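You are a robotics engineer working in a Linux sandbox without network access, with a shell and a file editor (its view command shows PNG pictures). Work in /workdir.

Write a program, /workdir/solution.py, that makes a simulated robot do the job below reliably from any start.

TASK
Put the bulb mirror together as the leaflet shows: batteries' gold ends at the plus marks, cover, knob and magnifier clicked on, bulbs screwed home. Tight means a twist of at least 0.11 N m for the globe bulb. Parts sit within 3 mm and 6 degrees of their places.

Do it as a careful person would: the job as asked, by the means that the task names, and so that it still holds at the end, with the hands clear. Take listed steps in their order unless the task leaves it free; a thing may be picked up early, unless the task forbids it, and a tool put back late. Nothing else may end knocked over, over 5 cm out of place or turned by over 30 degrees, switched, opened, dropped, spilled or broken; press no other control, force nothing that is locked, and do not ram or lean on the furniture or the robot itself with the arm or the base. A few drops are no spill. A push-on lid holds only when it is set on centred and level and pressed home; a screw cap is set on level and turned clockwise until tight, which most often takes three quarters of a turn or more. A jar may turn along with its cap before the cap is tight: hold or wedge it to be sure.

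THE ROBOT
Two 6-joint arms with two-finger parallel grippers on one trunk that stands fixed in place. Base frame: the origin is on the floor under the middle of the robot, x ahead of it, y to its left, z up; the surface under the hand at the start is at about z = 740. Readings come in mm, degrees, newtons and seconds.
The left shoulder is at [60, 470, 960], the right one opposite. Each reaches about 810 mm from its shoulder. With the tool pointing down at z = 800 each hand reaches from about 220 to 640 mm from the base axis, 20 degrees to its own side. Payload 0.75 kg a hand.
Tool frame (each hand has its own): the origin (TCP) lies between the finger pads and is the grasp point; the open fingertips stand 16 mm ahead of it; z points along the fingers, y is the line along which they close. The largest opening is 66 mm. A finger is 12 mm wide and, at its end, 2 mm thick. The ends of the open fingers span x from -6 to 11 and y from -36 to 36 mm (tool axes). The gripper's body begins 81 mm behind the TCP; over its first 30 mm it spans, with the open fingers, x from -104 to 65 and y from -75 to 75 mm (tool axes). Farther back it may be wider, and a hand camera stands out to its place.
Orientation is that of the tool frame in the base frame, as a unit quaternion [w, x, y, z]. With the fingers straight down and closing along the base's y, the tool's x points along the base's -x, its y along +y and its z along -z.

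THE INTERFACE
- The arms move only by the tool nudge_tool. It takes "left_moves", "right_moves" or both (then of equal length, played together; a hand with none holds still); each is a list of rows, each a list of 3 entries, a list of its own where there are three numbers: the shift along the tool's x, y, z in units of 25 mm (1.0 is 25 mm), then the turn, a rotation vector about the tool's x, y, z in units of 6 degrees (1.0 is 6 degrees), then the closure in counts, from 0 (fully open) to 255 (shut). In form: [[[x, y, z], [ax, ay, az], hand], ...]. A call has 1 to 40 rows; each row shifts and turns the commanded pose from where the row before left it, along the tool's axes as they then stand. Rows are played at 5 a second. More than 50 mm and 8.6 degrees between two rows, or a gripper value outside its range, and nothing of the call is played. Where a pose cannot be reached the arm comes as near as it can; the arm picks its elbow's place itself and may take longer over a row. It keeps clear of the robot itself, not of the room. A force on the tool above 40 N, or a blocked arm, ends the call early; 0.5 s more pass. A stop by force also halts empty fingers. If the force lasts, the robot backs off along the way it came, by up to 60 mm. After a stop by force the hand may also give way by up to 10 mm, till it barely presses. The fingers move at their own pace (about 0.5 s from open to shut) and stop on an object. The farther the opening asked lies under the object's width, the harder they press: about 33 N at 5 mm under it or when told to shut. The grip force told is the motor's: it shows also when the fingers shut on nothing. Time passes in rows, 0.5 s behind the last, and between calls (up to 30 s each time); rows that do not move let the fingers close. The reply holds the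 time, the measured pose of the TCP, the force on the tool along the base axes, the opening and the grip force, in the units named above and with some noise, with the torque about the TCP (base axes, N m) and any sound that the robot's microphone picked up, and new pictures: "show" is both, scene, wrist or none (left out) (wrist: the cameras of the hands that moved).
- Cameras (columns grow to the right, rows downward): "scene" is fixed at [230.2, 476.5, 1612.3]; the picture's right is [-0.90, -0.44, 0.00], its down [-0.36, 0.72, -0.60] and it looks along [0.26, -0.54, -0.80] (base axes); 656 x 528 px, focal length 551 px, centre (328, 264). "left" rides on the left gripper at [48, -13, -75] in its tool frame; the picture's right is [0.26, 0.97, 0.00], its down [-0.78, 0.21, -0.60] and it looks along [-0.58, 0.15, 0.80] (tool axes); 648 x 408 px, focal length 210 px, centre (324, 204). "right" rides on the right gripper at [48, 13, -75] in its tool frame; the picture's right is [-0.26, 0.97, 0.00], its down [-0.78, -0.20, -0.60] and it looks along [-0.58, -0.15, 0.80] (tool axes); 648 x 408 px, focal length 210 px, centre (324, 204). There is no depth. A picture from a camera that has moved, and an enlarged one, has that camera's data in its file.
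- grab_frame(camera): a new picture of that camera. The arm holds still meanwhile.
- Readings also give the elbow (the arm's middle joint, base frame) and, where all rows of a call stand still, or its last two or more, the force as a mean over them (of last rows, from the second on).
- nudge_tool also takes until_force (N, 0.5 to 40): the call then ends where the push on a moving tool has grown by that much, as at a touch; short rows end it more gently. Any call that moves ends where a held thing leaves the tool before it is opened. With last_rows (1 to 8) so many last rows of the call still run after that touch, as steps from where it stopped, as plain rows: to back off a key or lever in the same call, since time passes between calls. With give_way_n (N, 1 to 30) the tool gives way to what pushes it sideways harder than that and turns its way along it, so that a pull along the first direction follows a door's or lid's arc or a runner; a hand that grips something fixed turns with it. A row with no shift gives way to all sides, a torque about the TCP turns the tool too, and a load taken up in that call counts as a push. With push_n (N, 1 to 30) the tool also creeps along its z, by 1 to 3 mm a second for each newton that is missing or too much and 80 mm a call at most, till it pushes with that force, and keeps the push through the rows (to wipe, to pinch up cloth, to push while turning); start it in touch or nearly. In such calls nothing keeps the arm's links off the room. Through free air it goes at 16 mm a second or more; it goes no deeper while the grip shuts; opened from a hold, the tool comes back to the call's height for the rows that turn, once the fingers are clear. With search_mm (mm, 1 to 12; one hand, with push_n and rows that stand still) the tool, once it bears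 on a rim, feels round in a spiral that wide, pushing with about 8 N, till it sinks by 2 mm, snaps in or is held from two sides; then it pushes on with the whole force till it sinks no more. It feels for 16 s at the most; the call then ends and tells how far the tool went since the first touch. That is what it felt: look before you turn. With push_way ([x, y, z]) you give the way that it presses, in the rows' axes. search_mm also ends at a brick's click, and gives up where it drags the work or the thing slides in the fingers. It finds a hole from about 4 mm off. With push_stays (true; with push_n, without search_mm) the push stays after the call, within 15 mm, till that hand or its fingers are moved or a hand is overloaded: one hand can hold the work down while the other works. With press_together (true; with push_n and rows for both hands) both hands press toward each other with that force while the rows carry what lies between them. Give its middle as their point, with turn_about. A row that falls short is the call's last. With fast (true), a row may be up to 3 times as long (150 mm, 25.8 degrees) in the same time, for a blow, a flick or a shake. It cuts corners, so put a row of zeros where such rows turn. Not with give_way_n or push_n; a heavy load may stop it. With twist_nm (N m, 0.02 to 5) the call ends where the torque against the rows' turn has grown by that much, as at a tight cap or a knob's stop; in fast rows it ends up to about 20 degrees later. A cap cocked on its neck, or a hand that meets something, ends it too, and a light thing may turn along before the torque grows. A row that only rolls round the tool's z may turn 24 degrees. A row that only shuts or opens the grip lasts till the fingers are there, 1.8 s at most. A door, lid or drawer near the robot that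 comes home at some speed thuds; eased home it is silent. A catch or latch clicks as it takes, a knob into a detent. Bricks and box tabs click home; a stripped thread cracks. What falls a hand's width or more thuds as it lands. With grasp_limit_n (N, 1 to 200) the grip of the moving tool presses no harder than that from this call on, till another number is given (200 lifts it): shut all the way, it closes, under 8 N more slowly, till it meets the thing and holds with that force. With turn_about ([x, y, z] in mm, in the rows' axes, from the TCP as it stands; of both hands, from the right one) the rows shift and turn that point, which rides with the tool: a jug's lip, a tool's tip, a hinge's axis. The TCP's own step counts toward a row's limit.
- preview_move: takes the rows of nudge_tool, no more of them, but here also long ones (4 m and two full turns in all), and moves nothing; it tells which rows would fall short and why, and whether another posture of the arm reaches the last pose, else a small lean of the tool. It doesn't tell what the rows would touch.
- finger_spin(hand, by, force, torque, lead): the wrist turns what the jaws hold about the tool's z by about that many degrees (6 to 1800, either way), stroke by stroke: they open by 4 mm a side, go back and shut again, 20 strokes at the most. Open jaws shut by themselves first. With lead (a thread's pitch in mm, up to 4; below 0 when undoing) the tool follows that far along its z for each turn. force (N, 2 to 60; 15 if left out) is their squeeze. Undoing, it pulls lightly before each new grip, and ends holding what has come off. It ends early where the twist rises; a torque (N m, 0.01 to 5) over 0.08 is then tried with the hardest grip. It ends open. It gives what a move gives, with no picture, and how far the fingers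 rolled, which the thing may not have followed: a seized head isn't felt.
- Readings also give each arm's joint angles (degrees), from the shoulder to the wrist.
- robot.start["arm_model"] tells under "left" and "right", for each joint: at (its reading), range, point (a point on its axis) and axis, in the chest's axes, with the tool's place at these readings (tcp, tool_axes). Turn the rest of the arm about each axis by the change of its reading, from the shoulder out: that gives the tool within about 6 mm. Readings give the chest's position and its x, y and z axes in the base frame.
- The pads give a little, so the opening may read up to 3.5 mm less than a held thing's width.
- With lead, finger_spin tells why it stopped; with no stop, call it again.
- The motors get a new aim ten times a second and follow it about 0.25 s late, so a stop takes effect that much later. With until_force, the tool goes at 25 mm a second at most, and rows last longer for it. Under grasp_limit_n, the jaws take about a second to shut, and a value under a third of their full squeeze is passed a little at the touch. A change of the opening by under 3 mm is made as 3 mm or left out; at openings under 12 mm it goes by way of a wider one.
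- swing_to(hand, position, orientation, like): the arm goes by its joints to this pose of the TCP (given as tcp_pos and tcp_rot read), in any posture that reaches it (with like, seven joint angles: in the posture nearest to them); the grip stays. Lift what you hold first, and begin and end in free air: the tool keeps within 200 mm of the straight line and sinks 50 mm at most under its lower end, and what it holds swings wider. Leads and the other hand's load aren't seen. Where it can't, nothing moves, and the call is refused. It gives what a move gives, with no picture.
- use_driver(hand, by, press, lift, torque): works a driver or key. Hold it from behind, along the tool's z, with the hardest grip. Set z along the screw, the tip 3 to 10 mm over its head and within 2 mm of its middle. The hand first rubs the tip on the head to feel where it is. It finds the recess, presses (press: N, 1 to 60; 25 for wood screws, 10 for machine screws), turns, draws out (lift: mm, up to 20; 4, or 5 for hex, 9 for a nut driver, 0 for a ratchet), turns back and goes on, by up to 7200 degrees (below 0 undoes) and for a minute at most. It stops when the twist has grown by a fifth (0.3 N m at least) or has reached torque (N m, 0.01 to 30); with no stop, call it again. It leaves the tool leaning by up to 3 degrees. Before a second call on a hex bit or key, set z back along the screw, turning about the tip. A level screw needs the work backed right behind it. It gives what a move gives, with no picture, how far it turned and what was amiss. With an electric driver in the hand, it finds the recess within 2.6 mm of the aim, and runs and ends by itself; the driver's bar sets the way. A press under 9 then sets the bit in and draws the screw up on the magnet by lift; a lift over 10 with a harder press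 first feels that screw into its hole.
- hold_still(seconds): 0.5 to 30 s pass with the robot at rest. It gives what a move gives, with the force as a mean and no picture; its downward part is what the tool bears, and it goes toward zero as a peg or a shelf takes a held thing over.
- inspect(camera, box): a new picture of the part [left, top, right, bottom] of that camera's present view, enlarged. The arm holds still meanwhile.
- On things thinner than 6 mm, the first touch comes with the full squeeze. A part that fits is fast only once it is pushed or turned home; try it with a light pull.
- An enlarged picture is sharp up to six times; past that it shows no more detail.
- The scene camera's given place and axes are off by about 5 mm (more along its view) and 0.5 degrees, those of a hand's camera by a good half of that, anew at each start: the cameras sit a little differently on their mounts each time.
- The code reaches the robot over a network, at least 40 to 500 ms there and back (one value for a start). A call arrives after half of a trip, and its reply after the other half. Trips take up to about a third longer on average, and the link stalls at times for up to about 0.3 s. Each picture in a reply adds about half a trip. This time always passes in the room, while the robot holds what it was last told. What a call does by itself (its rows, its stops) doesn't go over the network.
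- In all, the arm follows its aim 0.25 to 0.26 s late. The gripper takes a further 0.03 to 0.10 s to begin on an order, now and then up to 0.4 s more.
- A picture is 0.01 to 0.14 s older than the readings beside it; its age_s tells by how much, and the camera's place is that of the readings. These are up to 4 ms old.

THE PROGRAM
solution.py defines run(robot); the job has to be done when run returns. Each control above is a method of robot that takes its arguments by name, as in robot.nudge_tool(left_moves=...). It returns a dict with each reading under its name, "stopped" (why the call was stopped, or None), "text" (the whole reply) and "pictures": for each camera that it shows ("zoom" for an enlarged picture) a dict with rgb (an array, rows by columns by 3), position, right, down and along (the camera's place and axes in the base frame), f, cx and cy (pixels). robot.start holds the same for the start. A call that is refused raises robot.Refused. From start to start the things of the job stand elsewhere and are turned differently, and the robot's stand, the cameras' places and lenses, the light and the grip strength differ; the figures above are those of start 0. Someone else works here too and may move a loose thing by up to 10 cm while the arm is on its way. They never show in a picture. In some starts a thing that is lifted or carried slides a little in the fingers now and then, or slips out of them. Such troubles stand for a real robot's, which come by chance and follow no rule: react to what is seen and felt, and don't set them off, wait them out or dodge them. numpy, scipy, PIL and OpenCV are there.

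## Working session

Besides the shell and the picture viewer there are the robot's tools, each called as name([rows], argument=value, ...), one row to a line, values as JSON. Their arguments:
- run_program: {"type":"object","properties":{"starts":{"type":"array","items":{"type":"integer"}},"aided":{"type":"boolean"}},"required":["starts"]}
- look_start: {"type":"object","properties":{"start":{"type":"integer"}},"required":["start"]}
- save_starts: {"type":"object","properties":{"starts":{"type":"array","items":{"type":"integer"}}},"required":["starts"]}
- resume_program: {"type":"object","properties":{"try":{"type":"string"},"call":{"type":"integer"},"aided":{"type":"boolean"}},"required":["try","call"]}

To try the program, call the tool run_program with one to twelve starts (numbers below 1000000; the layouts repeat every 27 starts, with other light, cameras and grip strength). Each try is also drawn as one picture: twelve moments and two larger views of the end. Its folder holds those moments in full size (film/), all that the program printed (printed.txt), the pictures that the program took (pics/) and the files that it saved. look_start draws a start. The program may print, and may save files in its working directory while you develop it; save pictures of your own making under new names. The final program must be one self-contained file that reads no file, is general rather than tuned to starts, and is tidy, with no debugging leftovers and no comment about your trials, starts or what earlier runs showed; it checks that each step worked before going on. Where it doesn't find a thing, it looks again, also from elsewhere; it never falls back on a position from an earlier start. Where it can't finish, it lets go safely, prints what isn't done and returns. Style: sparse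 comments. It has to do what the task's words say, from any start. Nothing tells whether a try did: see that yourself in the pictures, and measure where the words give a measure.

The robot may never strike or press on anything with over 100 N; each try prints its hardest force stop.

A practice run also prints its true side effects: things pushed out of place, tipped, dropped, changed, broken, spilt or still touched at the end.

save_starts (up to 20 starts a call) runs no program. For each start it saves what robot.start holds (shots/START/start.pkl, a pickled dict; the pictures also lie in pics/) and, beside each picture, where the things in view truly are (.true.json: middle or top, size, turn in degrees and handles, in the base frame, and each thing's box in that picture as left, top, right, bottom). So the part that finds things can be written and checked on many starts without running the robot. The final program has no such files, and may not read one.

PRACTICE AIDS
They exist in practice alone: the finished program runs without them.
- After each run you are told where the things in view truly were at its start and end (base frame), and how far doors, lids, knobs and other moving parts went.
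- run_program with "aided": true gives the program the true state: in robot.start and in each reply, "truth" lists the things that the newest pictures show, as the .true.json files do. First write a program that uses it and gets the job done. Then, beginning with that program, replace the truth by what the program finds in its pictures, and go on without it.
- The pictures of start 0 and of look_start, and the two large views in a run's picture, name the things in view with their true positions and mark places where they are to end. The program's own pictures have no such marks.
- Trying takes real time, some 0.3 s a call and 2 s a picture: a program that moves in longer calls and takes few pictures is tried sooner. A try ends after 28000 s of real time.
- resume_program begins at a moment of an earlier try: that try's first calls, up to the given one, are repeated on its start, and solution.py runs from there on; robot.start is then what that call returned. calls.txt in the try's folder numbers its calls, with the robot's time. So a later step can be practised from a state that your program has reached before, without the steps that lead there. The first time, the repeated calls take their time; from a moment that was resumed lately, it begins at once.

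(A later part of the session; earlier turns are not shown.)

```bash
cd /workdir && cat src/h_job.py
```

```text
# ---------------------------------------------------------------- the job

# How high over its seat a part passes clear, and how low it has to come to count as having entered.
CLEAR_AT = {BATTERY: 15, COVER: 20, KNOB: 11, MAGNIFIER: 11, BULB: 12}
ENTERED_AT = {BATTERY: 7, COVER: 6, KNOB: 5, MAGNIFIER: 5, BULB: 4}
# Where to aim, ahead and sideways, after so many misses.
HOPS = 1.7 * np.array([(0, 0, 0), (0, 0, 0), (1, 0, 0), (-1, 0, 0), (0, 1, 0), (0, -1, 0)])
# Pushes along the mirror that slide a battery's nub off its terminal, or the cover off the holder's base.
SHOVES = {BATTERY: [-EX], COVER: [EX, -EX, EY, -EY]}
THREAD_PITCH, STROKE = 2.8, 300


class Job:
    def __init__(self, robot):
        self.rig = Rig(robot)
        self.arms, self.bench = self.rig.arms, Bench(self.rig)
        self.planner = Planner(self.bench)
        self.parking = {arm: self.rig.parking_place(arm) for arm in self.arms}
        self.mirror_known, self.in_reach_for, self.worker = False, None, self.rig.right

    # moving and looking

    def park(self, arms):
        for arm in arms:
            if norm((self.parking[arm] - arm.frame)[:3, 3]) > 30:
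                arm.travel(self.parking[arm], self.bench.relief())

    def move(self, arm, goal, **options):
        self.park([other for other in self.arms if other is not arm])
        self.worker = arm
        return arm.travel(goal, self.bench.relief(), **options)

    def look_from(self, arm, goal):
        return self.rig.look(arm, self.move(arm, goal, rest=2, show="wrist"))

    def look_at(self, arm, tool, away=80):
        """Looks from a little way back of a tool pose."""
        frames = np.array([shift(0, 0, away * up) @ tool @ shift(0, 0, -away * back)
                           for back, up in ((0.85, 0.2), (0.6, 0.45), (0.3, 0.7), (0, 0.9), (0, 0.55))])
        cost = effort(arm, frames, self.bench.relief(), hand_skin(arm.width)) + 0.7 * np.arange(len(frames))
        return self.look_from(arm, frames[cost.argmin() if cost.min() < HOPELESS else -1])

    def look_over(self, arm, place, distance):
        """Looks at all that is round a place."""
        frames, fault = self.rig.viewpoints(arm, place * [1, 1, 0] + circle(110, MIRROR_TOP), distance)
        relief = self.bench.relief()
        fault += 9 * (relief.depths(frames, hand_skin(arm.width), relief.wide)[0] > -45)
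        return self.look_from(arm, frames[fault.argmin()])

    def find_mirror(self):
        """Looks for the mirror anywhere on the table, from above and then from each hand."""
        rig = self.rig
        self.park([arm for arm in self.arms if not arm.load])
        for arm in (None, *([arm for arm in self.arms if arm.load] or self.arms)):
            view = self.look_from(arm, arm.pointing([400, arm.sign * 120, 1010], -EZ)) if arm else rig.overview()
            for guess, _ in sweep(view, mirror_probes(view), MIRROR_TOP, range(0, 360, 10))[:2]:
                rig.expect_mirror(guess, 12)
                close = rig.look(arm) if arm else rig.zoom(None, apply(guess, box((-175, 175), (-140, 140), (0,))))
                close.hide_all(self.bench.fitted_pieces())
                if rig.fit_mirror(close, 0.66) is not None:
                    self.mirror_known, self.in_reach_for = True, None
                    return
        raise Trouble("the mirror was not found")

    def follow_mirror(self, view, least, doubts=(1.5, 12)):
        """Whether a view shows the mirror at or near its known place."""
        view.hide_all(self.bench.fitted_pieces(), 4)
        spread = self.rig.spread.copy()
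        for doubt in doubts:
            self.rig.doubt_mirror(doubt)
            if self.rig.fit_mirror(view, least + 0.005 * doubt) is not None:
                return True
            self.rig.spread = spread.copy()
        return False

    def sight_mirror(self, arm, tool, away=65):
        """Measures the mirror from near a tool pose. Where glare spoils that, a wider view has to bear it out."""
        close = self.look_at(arm, tool, away)
        if self.follow_mirror(close, 0.65):
            return
        if not self.follow_mirror(self.look_over(arm, self.rig.mirror[:3, 3], 220), 0.6):
            self.mirror_known = False
            raise Trouble("the mirror is not where it was")
        self.follow_mirror(self.look_at(arm, tool, away), 0.42, (0.5,))

    def calibrate(self, arm):
        rig, mounts, good = self.rig, [], 0
        for roll, distance in [(0, 290), (60, 220), (130, 220), (0, 195), (-60, 220), (-130, 220), (-30, 250), (30, 250), (0, 270)]:
            frames, fault = rig.viewpoints(arm, apply(rig.mirror, FRAME_EDGE[0][::4]), distance, roll, 20)
            places = frames[:, :3, 3] - rig.mirror[:3, 3]
            fault += 9 * ((places[:, 0] > 10) | (places[:, 2] < 80))
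            reply = self.move(arm, frames[fault.argmin()], rest=2, show="wrist")
            mount, share = mount_by_fingers(arm, rig.hand_view(arm, reply["pictures"][arm.side], masked=False))
            if share > 0.6:
                mounts.append(step_of(inv(arm.given_mount) @ mount))
                arm.mount = arm.given_mount @ moved(np.median(mounts, axis=0))
            good += rig.fit_mirror(rig.look(arm, reply)) is not None
            if good == 6:
                break
        if good < 3 or not mounts:
            self.mirror_known = False
            raise Trouble(f"the {arm.side} hand's camera could not be calibrated")
        arm.calibrated = True

    def loose(self, kind):
        return [part for part in self.bench.loose if part.kind is kind]

    def survey(self, kind=None):
        """Looks the table over: all of it, or till a part of this kind is found."""
        self.bench.sharpness[:] = 0
        for arm in sorted(self.arms, key=lambda arm: arm is not self.worker):
            arm.grip(OPENING)
            for _ in range(4):
                gain, frame = self.planner.lookout(arm)
                if gain < 0.03 or self.loose(kind):
                    break
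                self.bench.observe(self.look_from(arm, frame))
        if not self.loose(kind):
            self.park(self.arms)
            self.bench.observe(self.rig.overview())
        self.bench.chart()

    def search_round(self, arm, place):
        """Looks for loose parts round a place, on the mirror and beside it."""
        arm.lost_at = None
        arm.grip(OPENING)
        view = self.look_over(arm, place, 220)
        if self.bench.on_mirror(place, 100):
            self.follow_mirror(view, 0.65)
            self.bench.observe(view, on_mirror=True)
        self.bench.observe(view)

    def close_fit(self, arm, kind, guess, slack, hidden=()):
        """Fits a part in an enlarged picture. Gives the fit and the view."""
        view = self.rig.zoom(arm, apply(guess, kind.hull + 9 * unit(kind.hull)))
        view.hide_all(hidden)
        near, sought = (kind.fit([view], guess, slack, start) for start in (guess, kind.seek(view, guess, slack)))
        return sought if sought.share > near.share + 0.06 else near, view

    def sight_part(self, arm, part, tool):
        """Measures a loose part from near a tool pose."""
        kind, bench, place = part.kind, self.bench, part.place
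        arm.grip(OPENING)
        bench.observe(self.look_at(arm, tool), bench.on_mirror(place))
        if part not in bench.loose or part.kind is not kind or norm(part.place - place) > 25:
            raise Trouble(f"the {kind.name} has been moved")
        others = [apply(other.pose, points) for other in bench.loose if other is not part for points, _ in other.kind.pieces]
        slack = perch_slack(kind) if bench.on_mirror(place) else rest_slack(kind, part.pose)
        fit, view = self.close_fit(arm, kind, part.pose, slack, others)
        if fit.share < 0.38:
            bench.loose.remove(part)
            raise Trouble(f"the {kind.name} is not where it was")
        part.pose = find_cap(view, fit.pose) if kind is BULB and fit.pose[2, 2] < 0.9 else fit.pose

    def view_load(self, arm, turn, slip):
        """Measures how the part sits in the hand."""
        load, guess = arm.load, arm.frame @ arm.load.pose
        askew = turn if load.kind is BULB else 1.0
        axes = np.kron(np.eye(2), load.pose[:3, :3])
        slack = axes.T @ spread_of([askew, turn, askew, slip, 0.3, slip]) @ axes
        fit, view = self.close_fit(arm, load.kind, guess, slack)
        if fit.share > 0.5:
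            load.pose = inv(view.tool) @ fit.pose
        if load.kind is BULB:
            frame, score = aim_cap(view, pose(guess[:3, :3], (view.tool @ load.pose)[:3, 3]))
            if score > 1.1:
                load.pose = inv(view.tool) @ frame

    # handling

    def come_down(self, arm, goal, point, clear):
        """Takes exact aim over the goal, and goes down from the clear height till the tool is held up."""
        for _ in range(3):
            self.move(arm, shift(0, 0, clear + 4 * STAGE) @ goal)
            if arm.descend(shift(0, 0, clear) @ goal, point) < 1.1:
                break
        arm.clicked = False
        arm.descend(goal, point, aiming=False)

    def grab(self, arm, grasp, width):
        """Comes down round a thing and grips it."""
        opening = arm.width
        arm.go(shift(0, 0, 4 * STAGE) @ grasp)
        arm.descend(grasp)
        if (arm.frame - grasp)[2, 3] < 3.5:
            arm.grip(0, grasp_limit_n=200)
            if abs(arm.width - width) < 3.5:
                return
            arm.grip(opening)
        arm.rise(35)
        raise Trouble(f"the {arm.side} hand missed its grip")

    def pull_mirror(self, arm, tools, _):
        """Slides the mirror over the table by one of its empty sockets."""
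        tools = inv(self.rig.mirror) @ tools
        before = self.rig.mirror
        arm.grip(gape(KNOB))
        self.sight_mirror(arm, before @ tools[0], 80)
        if norm((self.rig.mirror - before)[:3, 3]) > 10:
            return
        tools = self.rig.mirror @ tools
        self.move(arm, shift(0, 0, 25) @ tools[0])
        self.grab(arm, tools[0], 24)
        start, path = arm.frame, arm.joints_for(tools[1:])
        drag = 8 * unit((tools[-1] - tools[0])[:3, 3])
        ahead = np.array([min(1, n / 4) * arm.torques(q, (0, 0, 0), drag) / STIFFNESS for n, q in enumerate(path, 1)])
        arm.follow(path, ahead)
        arm.relax()
        arm.grip(gape(KNOB))
        self.rig.expect_mirror(arm.frame @ inv(start) @ self.rig.mirror, 10)
        self.sight_mirror(arm, arm.frame, 80)

    def roll_out(self, part, arm, tools):
        """Strokes a bulb with the shut fingers, so that it rolls toward a place where it can be gripped."""
        before = part.pose
        self.sight_part(arm, part, tools[0])
        if angle(before[:3, 2], part.pose[:3, 2]) > 15:
            raise Trouble("the bulb lies otherwise than it seemed")
        tools = shift(part.place - before[:3, 3]) @ tools
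        arm.grip(0)
        self.come_down(arm, tools[0], FINGERTIP, 10)
        arm.go(tools[1], pace=3, rest=2)
        arm.rise(30)
        self.bench.loose.remove(part)
        self.search_round(arm, part.place)

    def fetch(self, step, seat):
        kind, bench = seat.kind, self.bench
        if not self.loose(kind):
            self.survey(kind)
        for arm in self.arms:
            if not self.loose(kind):
                self.search_round(arm, self.rig.mirror[:3, 3])
        if not self.loose(kind):
            raise Trouble(f"no {kind.name} was found")
        cost, arm, part, grasp = self.planner.pickup(seat, self.loose(kind), self.arms)
        stroke = cost > 8 and kind is BULB and self.planner.stroke(part)
        if stroke:
            return self.roll_out(part, *stroke)
        hindered = cost > 11 and not bench.on_mirror(part.place) and bench.wanted(BULB)
        pull = hindered and self.planner.pull_aside(step, seat, self.loose(kind), cost)
        if pull:
            return self.pull_mirror(*pull)
        if cost >= HOPELESS - 10:
            bench.loose.remove(part)
            raise Trouble(f"the {kind.name} cannot be reached")
        if len(part.failed_grasps) > 3:
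            bench.loose.remove(part)
            raise Trouble(f"the {kind.name} has to be found anew")
        self.sight_part(arm, part, grasp)
        true_cost, _, _, grasp = self.planner.pickup(seat, [part], [arm])
        part.failed_grasps.append(grasp)
        if true_cost > max(cost, 6) + 5:
            raise Trouble(f"the {kind.name} lies otherwise than it seemed")
        self.pick_up(arm, part, grasp)

    def pick_up(self, arm, part, grasp):
        kind, bench = part.kind, self.bench
        arm.grip(gape(kind))
        view = self.look_from(arm, shift(0, 0, 30) @ grasp)
        if bench.is_gone(part, view):
            bench.loose.remove(part)
            raise Trouble(f"the {kind.name} has been moved")
        self.grab(arm, grasp, kind.width)
        held = inv(grasp) @ upright(part)
        held[[0, 2], 3] = (inv(arm.frame) @ part.pose)[[0, 2], 3]
        bench.loose.remove(part)
        arm.load = Part(kind, held)
        arm.rise(35, rest=2)
        self.view_load(arm, 10 if kind is BULB or bench.on_mirror(part.place) else 3, 2)

    def lay_down(self, arm, tool):
        load = arm.load
        self.move(arm, shift(0, 0, 10) @ tool)
        arm.descend(tool, aiming=False)
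        arm.let_go(gape(load.kind))
        self.bench.loose.append(Part(load.kind, arm.frame @ load.pose))
        arm.rise(35)

    def insert(self, arm, seat):
        """Sets the held part into its seat, or lays it down to be taken in a better way."""
        kind, load = seat.kind, arm.load

        def plan():
            cost, frames = self.planner.fitting(arm, seat, load.pose[None], self.bench.relief())
            return cost[0] + len(load.failed_grasps), frames[0]

        cost, goal = plan()
        if cost > 5:
            other, spot = self.planner.laying(arm, seat)
            if other < cost or cost >= HOPELESS:
                return self.lay_down(arm, spot)
        self.sight_mirror(arm, goal)
        self.view_load(arm, 6, 2.5)
        cost, goal = plan()
        if cost >= HOPELESS:
            return
        shoves = [self.rig.mirror[:3, :3] @ way for way in SHOVES.get(kind, [])]
        bias = sum(shoves, np.zeros(3))
        goal = shift(about(EZ, heading(goal[:3, 1]) + 90) @ HOPS[seat.misses % len(HOPS)] - 0.6 * bias) @ goal
        point = apply(load.pose, BULB_TIP * (kind is BULB))

        def held_up():
            return arm.miss(goal, point)[2] > ENTERED_AT[kind] and not arm.clicked

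        self.come_down(arm, goal, point, CLEAR_AT[kind])
        arm.bear(goal, point, 2 if kind is BULB else 5)
        for way in shoves:
            if not arm.clicked:
                arm.bear(goal, point, 5, 4.5 * way)
        if held_up():
            arm.bear(goal, point, 4 if kind is BULB else 9)
        if held_up():
            load.failed_grasps.append(goal)
            seat.misses += 1
            arm.rise(25)
            raise Trouble(f"{seat.name} did not enter")
        if kind is not BULB and not arm.clicked:
            arm.bear(goal, point, 13, 5 * bias)
        arm.relax()
        arm.let_go(kind.width + 10)
        seat.filled, seat.arm, seat.tool, seat.presses = True, arm, inv(self.rig.mirror) @ goal, 0
        arm.rise(25)
        seat.clicked = arm.clicked and kind is not BULB

    def inspect_seat(self, arm, seat, tool):
        """The pose of the part in this seat, against its right one. One that is askew or gone is taken for loose again."""
        arm.grip(OPENING)
        self.sight_mirror(arm, tool)
        kind, place = seat.kind, self.rig.mirror @ seat.pose
        if kind is BULB:
            fit, _ = self.close_fit(arm, kind, shift(0, 0, LOOSE_FIT / 2) @ place, (3, 3, 2, 1.5, 1.5, 4), self.bench.fitted_pieces(but=[seat]))
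        else:
            fit, _ = self.close_fit(arm, kind, shift(0, 0, 0 if seat.clicked else 2) @ place, perch_slack(kind))
        miss = inv(place) @ fit.pose
        askew = norm(miss[:2, 3]) > 5 if kind is BULB else norm(miss[:2, 3]) > 3 or angle(miss[:3, 2], EZ) > 7 or seat.presses > 1
        if not seat.clicked and (fit.share < 0.4 or askew):
            seat.filled, seat.misses = False, seat.misses + 1
            if fit.share < 0.4:
                arm.lost_at = place[:3, 3]
            else:
                self.bench.loose.append(Part(kind, fit.pose, blur=0.1))
            raise Trouble(f"{seat.name} does not sit right")
        return miss

    def press_home(self, seat):
        """Presses on the part with the shut fingers, harder and harder, till it clicks."""
        arm, kind = seat.arm, seat.kind
        if not seat.clicked:
            top = self.rig.mirror @ seat.pose @ shift(0, 0, kind.hull[:, 2].max())
            tool = pose((self.rig.mirror @ seat.tool)[:3, :3], top[:3, 3]) @ shift(-FINGERTIP)
            arm.grip(0)
            self.come_down(arm, tool, FINGERTIP, 8)
            for force in (10, 16, 21, 25, 29, 33):
                if arm.clicked or arm.bear(tool, FINGERTIP, force, rest=1)["stopped"] or norm(arm.read("wrist_force")) > 33:
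                    break
            arm.rise(25)
            seat.clicked, seat.presses = arm.clicked, seat.presses + 1
        self.inspect_seat(arm, seat, self.rig.mirror @ seat.tool)
        if not seat.clicked:
            raise Trouble(f"{seat.name} did not click")
        seat.done = True

    def screw_home(self, seat):
        """Rolls the bulb down with a light grip, stroke by stroke, and tightens it."""
        arm, way = self.planner.screwing(seat)

        def tool(roll, height):
            return arm.pointing(apply(self.rig.mirror @ seat.pose, height * EZ), way, roll) @ shift(0, 0, -9)

        def take(roll, height, force):
            arm.renew_aim()
            if abs(roll - arm.q[5]) > 3:
                arm.roll(roll - arm.q[5])
            if arm.descend(tool(roll, height)) > 1.5:
                arm.descend(tool(roll, height))
            arm.grip(0, grasp_limit_n=force)
            if abs(arm.width - BULB.width) > 3.5:
                raise Trouble(f"{seat.name} could not be gripped")

        def tighten():
            # With the closing line in the plane of the tool's lean, the pads add no twist of their own.
            roll = max(range(-140, 111, 10), key=lambda roll: abs(tool(roll + 18, 0)[2, 1]) - abs(roll - arm.q[5]) / 4000)
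            take(roll, 0, 20)
            stop = arm.roll(36, pace=4, rest=3, twist_nm=0.33)["stopped"]
            tight = "torque" in stop if stop else -arm.read("wrist_torque") @ arm.frame[:3, 2] > 0.22
            arm.grip(48)
            return tight

        first = -STROKE / 2
        height = np.clip(self.inspect_seat(arm, seat, tool(-60, LOOSE_FIT))[2, 3], 0, LOOSE_FIT)
        arm.grip(48)
        self.move(arm, tool(first, height + 5))
        for _ in range(8):
            take(first, max(height - 1, 0), 9)
            stop = arm.roll(STROKE, 24 if height > 2.5 else 14, twist_nm=0.07 + 0.1 * norm(way[:2]))["stopped"]
            height -= THREAD_PITCH * (arm.q[5] - first) / 360
            arm.grip(48)
            if (stop or height < -1) and tighten():
                seat.done = self.inspect_seat(arm, seat, tool(np.clip(arm.q[5], -90, 90), 0))[2, 3] < 3.5
                break
        if not seat.done:
            raise Trouble(f"{seat.name} did not screw home")

    # the order of work

    def advance(self, step):
        """Does the next thing that this step needs."""
        if not self.mirror_known:
            return self.find_mirror()
        for arm in self.arms:
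            if not arm.calibrated:
                return self.calibrate(arm)
        if not self.bench.charted:
            return self.survey()
        seat = max((seat for seat in step if not seat.done),
                   key=lambda seat: (seat.filled, self.planner.stretch(self.planner.entry(seat)[:3, 3]).min()))
        for arm in self.arms:
            if arm.load:
                return self.insert(arm, seat)
            if arm.lost_at is not None:
                return self.search_round(arm, arm.lost_at)
        if seat.filled:
            return self.screw_home(seat) if seat.kind is BULB else self.press_home(seat)
        pull = self.in_reach_for is not step and self.planner.pull_into_reach(step)
        if pull:
            return self.pull_mirror(*pull)
        self.in_reach_for = step
        return self.fetch(step, seat)

    def complete(self, step):
        troubles = 0
        for _ in range(30 + 20 * len(step)):
            if all(seat.done for seat in step) or troubles > 9 + 5 * len(step):
                break
            try:
                self.advance(step)
            except (Trouble, self.rig.robot.Refused) as trouble:
                print(f"{trouble}; trying again")
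                troubles += 1
                self.free_hands()
        return all(seat.done for seat in step)

    def free_hands(self):
        for arm in self.arms:
            if arm.closure == 255 and not arm.load:
                arm.grip(arm.width + 12)

    def withdraw(self):
        for arm in sorted(self.arms, key=lambda arm: arm is not self.worker):
            for _ in range(3):
                try:
                    if arm.load:
                        self.lay_down(arm, self.planner.laying(arm)[1])
                    self.park([arm])
                    break
                except (Trouble, self.rig.robot.Refused) as trouble:
                    print(trouble)

    def work(self):
        for step in self.bench.steps:
            if not self.complete(step):
                break
        self.withdraw()
        left = [seat.name for seat in self.bench.seats if not seat.done]
        print("Not done: " + ", ".join(left) if left else "The bulb mirror is put together.")


def run(robot):
    Job(robot).work()
```

```bash
cd /workdir && cat src/g_plan.py src/f_bench.py
```

```text
# ---------------------------------------------------------------- planning

DOWN = np.diag([-1.0, 1, -1])
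FINGERTIP = np.array([2.9, 0, 16.7])
LOOSE_FIT = 9.0  # a bulb stands this much higher before it is screwed in
HOPELESS = 99.0


def holds(kind, leans, flip=0):
    """The part's poses in the tool's frame, with the tool leaning about its closing line."""
    leans = np.asarray(leans, float)
    places = np.tile(kind.contact, leans.shape + (1,))
    if kind is not BULB:
        tip = FINGERTIP[2] - kind.contact[2] - 4 * abs(np.sin(np.radians(leans)))
        places[..., 2] = FINGERTIP[2] - tip / np.cos(np.radians(leans))
    return pose((about(EZ, flip) @ DOWN @ about(EY, leans)).swapaxes(-1, -2), places)


ROUND = pose(about(EZ, np.arange(0, 360, 10)))
# The poses of a part that look alike, and the ways to hold it.
TWINS = {BATTERY: pose(about(EX, [0, -8, 8, -16, 16])), COVER: ROUND[::18], KNOB: ROUND, MAGNIFIER: ROUND, BULB: ROUND}
HOLDS = {BATTERY: np.vstack([holds(BATTERY, range(-40, 41, 5), flip) for flip in (0, 180)]),
         COVER: holds(COVER, range(-44, 45, 4)), KNOB: holds(KNOB, range(-44, 13, 4)),
         MAGNIFIER: holds(MAGNIFIER, range(-44, 13, 4)),
         BULB: np.vstack([holds(BULB, range(-124, 125, 8 if skew else 4)) @ pose(about(EX, skew)) for skew in (0, -18, 18, -36, 36)])}


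def gape(kind):
    return min(kind.width + 17, OPENING)


def leanings(bearings, tilts):
    """Ways down that lean toward each of these bearings by each of these angles."""
    return (about(EZ, bearings)[:, None] @ about(EY, -tilts) @ -EZ).reshape(-1, 3)


def effort(arm, frames, relief, hand):
    """How awkward each tool pose is: stretched, leaning or close to things."""
    q = arm.joints_for(frames)
    room = np.minimum(leeway(q), leeway(arm.joints_for(shift(0, 0, 40) @ frames)) + 4)
    tilt = angle(frames[..., :3, 2], -EZ)
    cost = 2 * ramp(room, 12, 0) ** 2 + 2.5 * ramp(q[..., 2], 120, 163) ** 2 + (tilt / 45) ** 2 + (q[..., 5] / 300) ** 2
    usable = room > 0
    cost = np.where(usable, cost, HOPELESS)
    if usable.any():
        close, near, wide = relief.depths(frames[usable], hand, relief.close, relief.near, relief.wide)
        cost[usable] += 8 * ramp(close, -1, 5) + 1.5 * ramp(near, -2, 4) + 0.7 * ramp(wide, -2, 8) + HOPELESS * (close > 6)
    return cost


def best_grasps(arm, kind, frame, ways, relief, opening, shunned=(), most_bank=0.5):
    """For each way of holding a part at this pose, the least effort and its tool pose."""
    frames = frame @ TWINS[kind][:, None] @ inv(ways)
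    bank = abs(frames[..., 2, 1])
    usable = (bank < most_bank) & (frames[..., 2, 2] < -0.4)
    cost = np.full(bank.shape, HOPELESS)
    if usable.any():
        hand = hand_skin(opening, (opening + kind.width) / 2, kind.width + 2)
        cost[usable] = effort(arm, frames[usable], relief, hand) + (bank[usable] / 0.3) ** 2
    for grasp in shunned:
        cost += 2 * ramp(np.einsum("...ij,ij", frames[..., :3, :3], grasp[:3, :3]), 2.5, 3)
    twin, each = cost.argmin(0), np.arange(len(ways))
    return cost[twin, each], frames[twin, each]


def slide(places, pins, pulls, steps=16):
    """The mirror's way, as x, y and turn, when it is pulled by a pin at these offsets from its middle."""
    way = [places]
    for _ in range(steps):
        turn = np.degrees(np.cross(pins, pulls / steps)[:, 2] / (127 ** 2 + (pins ** 2).sum(1)))
        turned = np.einsum("nij,nj->ni", about(EZ, turn), pins)
        way.append(way[-1] + pulls / steps + pins - turned + np.outer(turn, EZ))
        pins = turned
    return np.stack(way, 1)


def mirror_poses(places):
    return pose(about(EZ, places[..., 2]), places * [1, 1, 0] + MIRROR_TOP * EZ)


class Planner:
    def __init__(self, bench):
        self.bench, self.rig = bench, bench.rig

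    def entry(self, seat):
        return shift(0, 0, LOOSE_FIT * (seat.kind is BULB)) @ self.rig.mirror @ seat.pose

    def fitting(self, arm, seat, ways, relief):
        cost, frames = best_grasps(arm, seat.kind, self.entry(seat), ways, relief, seat.kind.width + 10)
        if seat.kind is BULB:  # the camera has to see the cap, and the socket from above
            cost = cost + 20 * ramp(-ways[:, 0, 2], 0.42, 0.25) + 4 * ramp(-ways[:, 2, 2], 0.72, 0.45)
        return cost, frames

    def free_spots(self, kind, relief, count=80):
        """Poses in which a part could be laid on the bare table."""
        places = CHANCE.uniform([self.bench.edge, -640, TABLE], [620, 500, TABLE], (20000, 3))
        turns = about(EZ, CHANCE.uniform(0, 360, len(places))) @ about(EY, (LYING + 3) * (kind is BULB))
        spots = pose(turns, places + kind.rest * EZ)
        points = apply(spots, kind.hull[::len(kind.hull) // 36])
        room = self.clearance(relief)[Relief.under(points)].min(1)
        safe = (room > 12) & (points[..., 0].min(1) > self.bench.edge + (40 if kind is BULB else 12))
        stretch = self.stretch(places)
        odds = safe * ramp(room, 8, 30) * (np.exp(-np.maximum(stretch.max(0) - 560, 0) / 45) + 0.01 * ramp(stretch.min(0), 560, 450))
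        return CHANCE.choice(spots, count, p=odds / odds.sum())

    @staticmethod
    def clearance(relief):
        return FINE * cv2.distanceTransform((relief.close < TABLE + 2).astype("u1"), cv2.DIST_L2, 5)

    def stretch(self, points):
        return np.array([norm((points - arm.shoulder)[..., :2], axis=-1) for arm in self.rig.arms])

    def relays(self, seat, relief):
        """Spots on the table, the effort of reaching each with either arm and each hold, and the effort from there on."""
        kind, spots = seat.kind, self.free_spots(seat.kind, relief)
        reach = {arm: np.array([best_grasps(arm, kind, spot, HOLDS[kind], relief, gape(kind), most_bank=0.2)[0] for spot in spots])
                 for arm in self.rig.arms}
        onward = np.min([(reach[arm] + self.fitting(arm, seat, HOLDS[kind], relief)[0]).min(1) for arm in reach], axis=0)
        return spots, reach, onward + 1.5

    def pickup(self, seat, parts, arms, relay_above=6):
        """The least effort for filling this seat, with its arm, part and grasp. The part may have to be laid down on its way."""
        kind, relief = seat.kind, self.bench.relief(but=[part for part in parts if self.bench.on_mirror(part.place)])
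        onward = {arm: self.fitting(arm, seat, HOLDS[kind], relief)[0] for arm in arms}
        later = [self.entry(other)[:3, 3] for step in self.bench.steps if seat not in step
                 for other in step if other.kind is kind and not other.filled]
        grasps = []
        for part in parts:
            around = self.bench.relief(but=[part])
            for arm in arms:
                cost, frames = best_grasps(arm, kind, upright(part), HOLDS[kind], around, gape(kind), part.failed_grasps)
                cost -= 6 * self.bench.on_mirror(part.place)  # it is in the way there
                if later:  # better left for the other row
                    cost += 3 * ramp(norm(part.place - self.entry(seat)[:3, 3]) - norm(part.place - np.mean(later, axis=0)), -100, 200)
                grasps.append((part, arm, cost, frames))
        if min((cost + onward[arm]).min() for _, arm, cost, _ in grasps) > relay_above:
            _, reach, rest = self.relays(seat, relief)
            onward = {arm: np.minimum(onward[arm], (reach[arm] + rest[:, None]).min(0)) for arm in arms}
        part, arm, cost, frames = min(grasps, key=lambda entry: (entry[2] + onward[entry[1]]).min())
        cost = cost + onward[arm]
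        return cost.min(), arm, part, frames[cost.argmin()]

    def stroke(self, part):
        """The arm, and the tool's first and last pose, for rolling a bulb that is hard to grip toward a better place."""
        relief, arm = self.bench.relief(but=[part]), self.rig.arms[self.stretch(part.place).argmin()]

        def grip_cost(frame):
            return best_grasps(arm, BULB, frame, HOLDS[BULB], relief, gape(BULB), part.failed_grasps)[0].min()

        present, best, choice = grip_cost(part.pose), HOPELESS, None
        if present < 7.5 or part.pose[2, 2] > 0.9:
            return None
        ways = leanings(heading(part.place - arm.shoulder) + np.arange(-45, 46, 6), np.arange(0, 66, 4))
        turns = np.vstack([arm.pointing(part.place, ways, roll)[:, :3, :3] for roll in range(-160, 161, 12)])
        apex = apply(part.pose, -62 * EZ)
        for degrees in (-35, 35):
            after = pose(about(EZ, degrees), apex) @ shift(-apex) @ part.pose
            later = grip_cost(after)
            if later > present - 2 or relief.depths(after[None], BULB.hull[::7], relief.close)[0][0] > 8:
                continue
            for run_up, height in ((19, 10), (14, 13), (11, 15), (8, 16)):
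                tips = part.place + np.outer([-run_up, run_up + 3], unit(after[:3, 3] - part.place)) + np.outer([height, 16], EZ)
                frames = pose(turns[:, None], tips) @ shift(-FINGERTIP)
                cost = effort(arm, frames, relief, hand_skin(0)).max(1) + later + (19 - run_up) / 3
                if cost.min() < best:
                    best, choice = cost.min(), (arm, frames[cost.argmin()])
        return choice

    def laying(self, arm, seat=None):
        """Where to lay the held part down: the effort, with all that follows till it is seated, and the tool pose."""
        kind, relief = arm.load.kind, self.bench.relief()
        spots, _, rest = self.relays(seat, relief) if seat else (self.free_spots(kind, relief), None, 0)
        costs, frames = zip(*[best_grasps(arm, kind, spot, arm.load.pose[None], relief, gape(kind)) for spot in spots])
        costs = np.ravel(costs) + np.minimum(rest, 50)
        return costs.min(), frames[costs.argmin()][0]

    def screwing(self, seat):
        """The arm and the way of the tool's z for turning a bulb."""
        centre, relief, choices = self.entry(seat)[:3, 3] - 4 * EZ, self.bench.relief(but=[seat]), []
        for arm in self.rig.arms:
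            ways = leanings(heading(centre - arm.shoulder) + np.array([0, -25, 25]), np.arange(0, 29, 2))
            frames = np.stack([arm.pointing(centre, ways, roll) for roll in range(-120, 121, 30)]) @ shift(0, 0, -8)
            cost = effort(arm, frames, relief, hand_skin(46)).max(0) + (angle(ways, -EZ) / 14) ** 2
            choices.append((cost.min(), arm, ways[cost.argmin()]))
        cost, arm, way = min(choices, key=lambda choice: choice[0])
        if cost >= HOPELESS:
            raise Trouble(f"{seat.name} is out of reach")
        return arm, way

    def discomfort(self, places, step):
        """How far the open seats would be from the shoulders with the mirror at these places."""
        frames, total = mirror_poses(places), 0
        for seat in self.bench.seats:
            if not seat.done:
                points = apply(frames, seat.pose[None, :3, 3])[:, 0]
                cost = (np.maximum(self.stretch(points) - (565 if seat.kind is BULB else 530), 0) / 65) ** 2
                parts = np.array([part.place for part in self.bench.loose if part.kind is seat.kind])
                if seat.kind is not BULB and len(parts):
                    cost += 2.2 * ramp(self.stretch(parts), 600, 700).mean(1)[:, None]
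                cost = cost.min(0)
                total += (1.0 if seat in step else 0.45) * (cost + 4 * np.maximum(cost - 1.7, 0))
        return total

    def pulls(self, place, count, clearance):
        """Random pulls at the free sockets that the arms can make and that take the mirror into nothing."""
        sockets = np.array([seat.pose[:3, 3] + BULB_TIP for seat in self.bench.seats if seat.kind is BULB and not seat.filled])
        mirror = mirror_poses(place)
        pins = apply(mirror, CHANCE.choice(sockets, count)) + KNOB.rest * EZ
        sides = (self.stretch(pins) + CHANCE.normal(0, 40, (2, count))).argmin(0)
        outward = (pins - np.array([arm.shoulder for arm in self.rig.arms])[sides]) * [1, 1, 0]
        leans = np.degrees(np.arcsin(ramp(norm(outward, axis=1) + CHANCE.uniform(0, 35, count), 555, 755)))
        spins = heading(outward) + CHANCE.uniform(-1, 1, count) * np.where(leans > 10, 30, 80)
        grasps = pose(about(EZ, spins), pins) @ inv(holds(KNOB, -np.minimum(leans, 52)))
        pulls = about(EZ, spins + CHANCE.uniform(-22, 22, count)) @ EY * CHANCE.uniform(-230, 230, (count, 1))
        ways = slide(np.tile(place, (count, 1)), (pins - mirror[:3, 3]) * [1, 1, 0], pulls)
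        frames = mirror_poses(ways)
        tools = frames @ (inv(mirror) @ grasps)[:, None]
        room = np.array([leeway(arm.joints_for(tools[:, ::4])).min(1) for arm in self.rig.arms])[sides, np.arange(count)]
        rims = apply(frames, BODY_EDGE[0][::3])
        gaps, overhang = clearance[Relief.under(rims)], self.bench.edge - rims[..., 0].min(2)
        good = (room > 3) & (gaps >= np.minimum(gaps[:, :1] - 3, 12)).all((1, 2))
        good &= abs((unit(pulls) * tools[:, -1, :3, 1]).sum(1)) > 0.92  # a socket slips out of a sideways pull
        good &= (overhang <= np.maximum(overhang[:, :1], 45)).all(1) & (ways[..., 0] >= min(place[0], self.bench.edge + 105)).all(1)
        parts = np.array([part.place for part in self.bench.loose] + [np.zeros(3)])
        beyond = np.maximum(abs(apply(inv(frames[:, -1]), parts)[..., :2]) - [150, 118], 0)
        cost = 0.9 + norm(pulls, axis=1) / 600 + (leans / 60) ** 2 + 0.4 * ramp(overhang[:, -1], 10, 55)
        cost += ramp(norm(beyond, axis=2), 55, 20).sum(1) + 0.5 * ramp(gaps[:, -1].min(1), 20, 5)
        return sides[good], tools[good], ways[good, -1], cost[good]

    def first_pulls(self, step):
        """Pulls that can be made now, best first, as (cost, cost with the discomfort after it, (arm, tool poses, end))."""
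        relief, table = self.bench.relief(), self.bench.relief(mirror=False)
        sides, tools, ends, costs = self.pulls(self.rig.state[Rig.MIRROR], 3000, self.clearance(table))
        if not len(ends):
            return []
        points = hand_skin(gape(KNOB))
        clear = (relief.depths(tools[:, 0], points, relief.near)[0] < 0) & (table.depths(tools[:, ::4], points, table.wide)[0] < -8).all(1)
        totals = costs + self.discomfort(ends, step)
        return [(costs[n], totals[n], (self.rig.arms[sides[n]], tools[n], ends[n])) for n in np.argsort(totals) if clear[n]]

    def pull_into_reach(self, step):
        """The first of up to two pulls that bring the seats well into reach, if that is worth it."""
        best, choice = self.discomfort(self.rig.state[None, Rig.MIRROR], step)[0], None
        if best < 1.5 or not self.bench.wanted(BULB):
            return None
        ranked, clearance = self.first_pulls(step), self.clearance(self.bench.relief(mirror=False))
        for cost, total, pull in ranked[:15] + ranked[15::max(1, len(ranked) // 25)]:
            _, _, further, more = self.pulls(pull[2], 300, clearance)
            total = min([total, *(cost + more + self.discomfort(further, step))]) + 0.03 * (total - ranked[0][1])
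            if total < best:
                best, choice = total, pull
        return choice

    def pull_aside(self, step, seat, parts, present):
        """A pull after which this seat is clearly easier to fill than it is now."""
        ranked, place = self.first_pulls(step), self.rig.state[Rig.MIRROR].copy()
        best, choice = min(present, 40) - 3, None
        for cost, total, pull in ranked[:len(ranked) // 2:max(1, len(ranked) // 24)]:
            self.rig.state[Rig.MIRROR] = pull[2]
            total = self.pickup(seat, parts, self.rig.arms, 9)[0] + 0.7 * cost + 0.3 * total
            if total < best:
                best, choice = total, pull
        self.rig.state[Rig.MIRROR] = place
        return choice

    def lookout(self, arm):
        """The pose from which the hand's camera would show most of what is not yet well seen, and that gain."""
        view, count = self.rig.blank_view(arm), 150
        places = CHANCE.uniform([300, -100, 940], [500, 480, 1040], (count, 3)) * [1, arm.sign, 1]
        frames = arm.pointing(places, unit(CHANCE.normal(0, 0.15, (count, 3)) - EZ), CHANCE.uniform(-120, 120, count))
        frames = frames[leeway(arm.joints_for(frames)) > 3]
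        cells, known = GROUND[::4, ::4], self.bench.sharpness[::4, ::4]
        weight = np.where(WORKPLACE[::4, ::4], 1, 0.3) * (self.stretch(cells).min(0) < 800) * (cells[..., 0] > 280)
        gains = []
        for frame in frames:
            view.frame = frame @ arm.mount
            gains.append((weight * np.maximum(np.minimum(Bench.sharpness_in(view, cells), 0.45) - known, 0)).sum() / 0.45 / weight.sum())
        return max(gains), frames[np.argmax(gains)]


def upright(part):
    return part.pose if part.kind is BULB else pose(swing(part.pose[:3, 2], EZ) @ part.pose[:3, :3], part.place)


# ---------------------------------------------------------------- what lies where

FINE = CELL / 2


def disc(mm, cell=CELL):
    return cv2.getStructuringElement(cv2.MORPH_ELLIPSE, (2 * round(mm / cell) + 1,) * 2)


def fine_cells(points):
    return (points[..., :2] - GROUND[0, 0, :2]) / FINE + 0.5


class Relief:
    """The height of everything on the table, to keep the hands and their loads clear of it."""

    def __init__(self, solids, strange):
        slices = []
        for points in solids:
            levels = np.linspace(points[:, 2].min(), points[:, 2].max(), 7)
            slices += [(top, points[points[:, 2] >= low]) for low, top in zip(levels, levels[1:])]
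        heights = np.full(2 * np.array(strange.shape), TABLE, "f4")
        for top, points in sorted(slices, key=lambda entry: entry[0]):
            cv2.fillConvexPoly(heights, cv2.convexHull((16 * fine_cells(points)[:, ::-1]).astype("i4")), top, shift=4)
        self.close = np.maximum(heights, np.kron(strange, np.ones((2, 2), "f4")))
        self.close[-1], self.close[:, [0, -1]] = 2000, 2000
        self.near, self.wide = (cv2.dilate(self.close, disc(mm, FINE)) for mm in (5, 14))

    @staticmethod
    def under(points):
        """The cells under these points."""
        return tuple(np.moveaxis(np.clip(fine_cells(points) + 0.5, 0, 2 * np.array(GROUND.shape[:2]) - 1).astype(int), -1, 0))

    def depths(self, frames, points, *maps):
        """How far the lowest of these points would be under each map's surface, at each pose."""
        placed = apply(frames.astype("f4"), points)
        cells = self.under(placed)
        return [(heights[cells] - placed[..., 2]).max(-1) for heights in maps]


class Part:
    def __init__(self, kind, frame, blur=1.0):
        self.kind, self.pose, self.blur = kind, frame, blur
        self.failed_grasps = []

    @property
    def place(self):
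        return self.pose[:3, 3]


class Seat:
    """Where a part belongs, in the mirror's frame."""

    def __init__(self, name, kind, place):
        self.name, self.kind, self.pose = name, kind, shift(place)
        self.filled = self.clicked = self.done = False
        self.arm, self.tool, self.presses, self.misses = None, None, 0, 0


def leaflet_steps():
    def bulbs(side, sockets):
        return [Seat(f"{side} bulb {n + 1}", BULB, socket - BULB_TIP) for n, socket in enumerate(sockets)]

    return [[Seat(f"battery {n + 1}", BATTERY, bay + 10 * EZ) for n, bay in enumerate(BAYS)],
            [Seat("cover", COVER, np.mean(BAYS, axis=0) + COVER.rest * EZ)],
            [Seat("knob", KNOB, KNOB_PEG + (KNOB.rest + 0.5) * EZ)],
            [Seat("magnifier", MAGNIFIER, MAGNIFIER_PEG + (MAGNIFIER.rest + 1) * EZ)],
            bulbs("left", LEFT_SOCKETS), bulbs("right", RIGHT_SOCKETS)]


def tray_pieces(corners):
    """The floor and the rim of a tray with these corners and, if all of it was seen, its row of rings."""
    outer = np.column_stack([corners, np.full(4, TABLE + 10)])
    inner = outer + 5 * unit(outer.mean(0) - outer)
    pieces = [outer - 5 * EZ] + [np.vstack([outer[[k - 1, k]], inner[[k - 1, k]]]) for k in range(4)]
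    short, long = sorted(np.diff(outer[:3], axis=0), key=norm)
    if abs(norm(short) - 210) < 18 and abs(norm(long) - 260) < 18:
        middle = outer.mean(0) + 45 * unit(long) * np.sign(long[0])
        pieces += [middle + mm * unit(short) + circle(13, 9) for mm in (-65, 0, 65)]
    return pieces


class Bench:
    """What the pictures have shown of the table and the things on it."""

    def __init__(self, rig):
        self.rig, self.steps, self.loose, self.charted = rig, leaflet_steps(), [], False
        self.seats = sum(self.steps, [])
        self.bare, self.teal, self.sharpness = np.zeros((3,) + GROUND.shape[:2], "f4")
        self.trays, self.edge, self.strange = [], GROUND[0, 0, 0], np.full(GROUND.shape[:2], TABLE + 92, "f4")

    def wanted(self, kind):
        return sum(seat.kind is kind and not seat.filled for seat in self.seats)

    def fitted_pieces(self, but=()):
        return [apply(self.rig.mirror @ seat.pose, points) for seat in self.seats
                if seat.filled and seat not in but for points, _ in seat.kind.pieces]

    def mirror_pieces(self, but=()):
        return [apply(self.rig.mirror, points) for points in MIRROR_PIECES] + self.fitted_pieces(but)

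    def on_mirror(self, points, margin=0):
        return (abs(apply(inv(self.rig.mirror), points)[..., :2]) < np.add([150, 118], margin)).all(-1)

    def floor_under(self, place):
        if self.on_mirror(place):
            return MIRROR_TOP
        return TABLE + 5 * any(cv2.pointPolygonTest(tray, tuple(place[:2]), False) > 0 for tray in self.trays)

    def relief(self, but=(), mirror=True):
        solids = [apply(part.pose, points) for part in self.loose if part not in but for points, _ in part.kind.pieces]
        for tray in self.trays:
            solids += tray_pieces(tray)
        return Relief(solids + (self.mirror_pieces(but) if mirror else []), self.strange)

    @staticmethod
    def sharpness_in(view, points):
        """Pixels to the mm with which a view shows the ground at these points."""
        rays = view.eye - points
        far = norm(rays, axis=-1)
        return view.sees(points) * min(view.f, 300) / far * (rays[..., 2] / far) ** 1.5

    def map_ground(self, view):
        """Notes where the table and the trays show."""
        pixels = view.project(GROUND + 3 * EZ)
        sharpness = self.sharpness_in(view, GROUND + 3 * EZ)
        weight = sharpness ** 2 * (sharpness > 0.1)
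        bare, teal = (view.read(view.layer(colour), pixels) for colour in ("ground", "tray"))
        self.bare = np.maximum(self.bare, np.maximum(bare * (weight > 0), self.on_mirror(GROUND, 10)))
        self.teal += weight * (2 * teal - bare)
        self.sharpness = np.maximum(self.sharpness, sharpness)
        teal = cv2.morphologyEx((self.teal > 0.01).astype("u1"), cv2.MORPH_OPEN, disc(5))
        shapes = cv2.findContours(cv2.morphologyEx(teal, cv2.MORPH_CLOSE, disc(10)), cv2.RETR_EXTERNAL, cv2.CHAIN_APPROX_NONE)[0]
        self.trays = [cv2.boxPoints(cv2.minAreaRect(GROUND[shape[:, 0, 1], shape[:, 0, 0], :2].astype("f4")))
                      for shape in shapes if cv2.contourArea(shape) * CELL ** 2 > 12000]

    def chart(self):
        """Finds the table's edge. Whatever large thing hides the table is strange, and taken as tall."""
        covered = 1 - cv2.morphologyEx((self.bare > 0.6).astype("u1"), cv2.MORPH_OPEN, disc(5))
        large = cv2.morphologyEx(covered, cv2.MORPH_OPEN, disc(40))
        if not self.charted:
            table = cv2.morphologyEx(1 - large, cv2.MORPH_OPEN, disc(45))
            self.edge = np.percentile(GROUND[table.argmax(0), 0, 0][table.any(0) & (abs(GROUND[0, :, 1]) < 450)], 30)
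        strange = cv2.dilate(large * (GROUND[..., 0] > self.edge + 25).astype("u1"), disc(25)) * covered
        strange = cv2.morphologyEx(cv2.morphologyEx(strange, cv2.MORPH_OPEN, disc(15)), cv2.MORPH_CLOSE, disc(35))
        cv2.drawContours(strange, cv2.findContours(strange, cv2.RETR_EXTERNAL, cv2.CHAIN_APPROX_NONE)[0], -1, 1, cv2.FILLED)
        inward = CELL * cv2.distanceTransform(strange, cv2.DIST_L2, 3)
        self.strange = cv2.dilate((strange * (TABLE + 92 + 2.6 * np.maximum(inward - 45, 0))).astype("f4"), disc(10))
        self.charted = True

    @staticmethod
    def is_gone(part, view):
        return agreement(view, [(0.6 * part.kind.hull, view.layer("ground"), 1)], part.pose) > 0.5

    def observe(self, view, on_mirror=False):
        """Brings the map and the list of loose parts up to date from a view."""
        background = view.layer("ground")
        view.hide_all(self.fitted_pieces() if on_mirror else self.mirror_pieces())
        if on_mirror:
            background = 1 - np.maximum.reduce([view.layer(colour) for colour in ("navy", "gold", "cream", "amber", "salmon")])
        else:
            self.map_ground(view)
            if self.charted:
                self.chart()
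        self.loose = [part for part in self.loose if not self.is_gone(part, view)]
        earlier = list(self.loose)
        for kind, frame, score in spot(view, [kind for kind in KINDS if self.wanted(kind)], self.floor_under, background):
            new = Part(kind, frame, 1 / (view.scale(frame[:3, 3]) * unit(view.eye - frame[:3, 3])[2] * score ** 2))
            old = min(earlier, key=lambda part: norm(part.place - new.place), default=None)
            apart = norm((old.place - new.place)[:2]) if old else np.inf
            if apart > 16 + 3 * max(new.blur, old.blur if old else 0):
                self.loose.append(new)
                continue
            earlier.remove(old)
            if new.blur < 1.3 * old.blur or (apart > 6 * new.blur and old.kind is kind):
                old.kind, old.pose, old.blur = kind, frame, new.blur
        self.loose.sort(key=lambda part: part.blur)
        self.loose = [part for n, part in enumerate(self.loose)
                      if sum(other.kind is part.kind for other in self.loose[:n]) <= self.wanted(part.kind)]
```

```bash
cd /workdir && ls runs/026_start4 | head -30; grep -n "missed its grip" runs/026_start4/log.txt; awk -F'[][ ]' '$2>=640 && $2<=676' runs/026_start4/log.txt | grep -v " mirror [lr]" | cut -c1-200
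```

```text
calls.txt
ck_0.pkl
ck_113.pkl
ck_119.pkl
ck_133.pkl
ck_15.pkl
ck_155.pkl
ck_158.pkl
ck_172.pkl
ck_178.pkl
ck_192.pkl
ck_217.pkl
ck_22.pkl
ck_220.pkl
ck_233.pkl
ck_248.pkl
ck_262.pkl
ck_275.pkl
ck_289.pkl
ck_308.pkl
ck_321.pkl
ck_335.pkl
ck_35.pkl
ck_371.pkl
ck_384.pkl
ck_398.pkl
ck_438.pkl
ck_451.pkl
ck_470.pkl
ck_50.pkl
306:[657 1086] PRINT the left hand missed its grip; trying again
[643 1052] fit bulb share 0.99 hits 108 change [-0.1 0.1 0. -0. -0.1 -4.2] true-est [2.5 1.2 0.2] tilt 0/0
[643 1052] FETCH right bulb 1
[643 1052] pickup right bulb 1 cost 8.1 left [666.9 282.8 758. ] tilt 12 q [-18. 77. 154. 4. 65. -134.]
[646 1067] loose bu(666,282)
[647 1067] fit bulb share 0.74 hits 131 change [-0.1 -0.9 0. -0.2 0. 0.1] true-est [1.4 1.9 2. ] tilt 92/89
[647 1067] pickup right bulb 1 cost 10.8 left [666.3 281.5 757.3] tilt 10 q [-17. 80. 160. -0. 69. -112.]
[654 1077] settle x4 z 766.9 elbow 159 tilt 10 off [-0.3 -0.6 -0.8] F [-2.3 1.1 2.4] w 50.9
[657 1086] PRINT the left hand missed its grip; trying again
[657 1086] FETCH right bulb 1
[657 1086] pickup right bulb 1 cost 11.4 left [666.3 281.5 757.3] tilt 11 q [-18. 80. 160. 2. 68. -6.]
[657 1086] ROLL_OUT left 
[659 1096] loose bu(666,282)
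[660 1096] fit bulb share 0.53 hits 98 change [3.6 -3.6 -0. -0.4 0.3 1.5] true-est [1.6 1.4 2.3] tilt 91/85
[666 1103] settle x4 z 777.6 elbow 131 tilt 28 off [0.8 -0. 1.2] F [0.2 0.1 1.3] w 0.0
[669 1105] lower x3 z 767.6 elbow 131 tilt 28 off [0.4 0.1 3.9] F [-0.5 0.8 3.4] w 0.0
[671 1111] SEARCH_ROUND left 
[673 1116] loose bu(795,316)
[673 1116] FETCH right bulb 1
[673 1116] pickup right bulb 1 cost 99.4 right [795.1 315.7 758.1] tilt 58 q [38. 94. 178. 56. 97. 32.]
[673 1116] PRINT the bulb cannot be reached; trying again
[673 1116] FETCH right bulb 1
[673 1116] SURVEY bulb
[675 1144] loose bu(794,316)
[676 1145] pickup right bulb 1 cost 99.4 right [793.8 315.8 758.7] tilt 51 q [39. 93. 178. 50. 88. 34.]
[676 1145] PRINT the bulb cannot be reached; trying again
[676 1145] FETCH right bulb 1
[676 1145] SURVEY bulb
```

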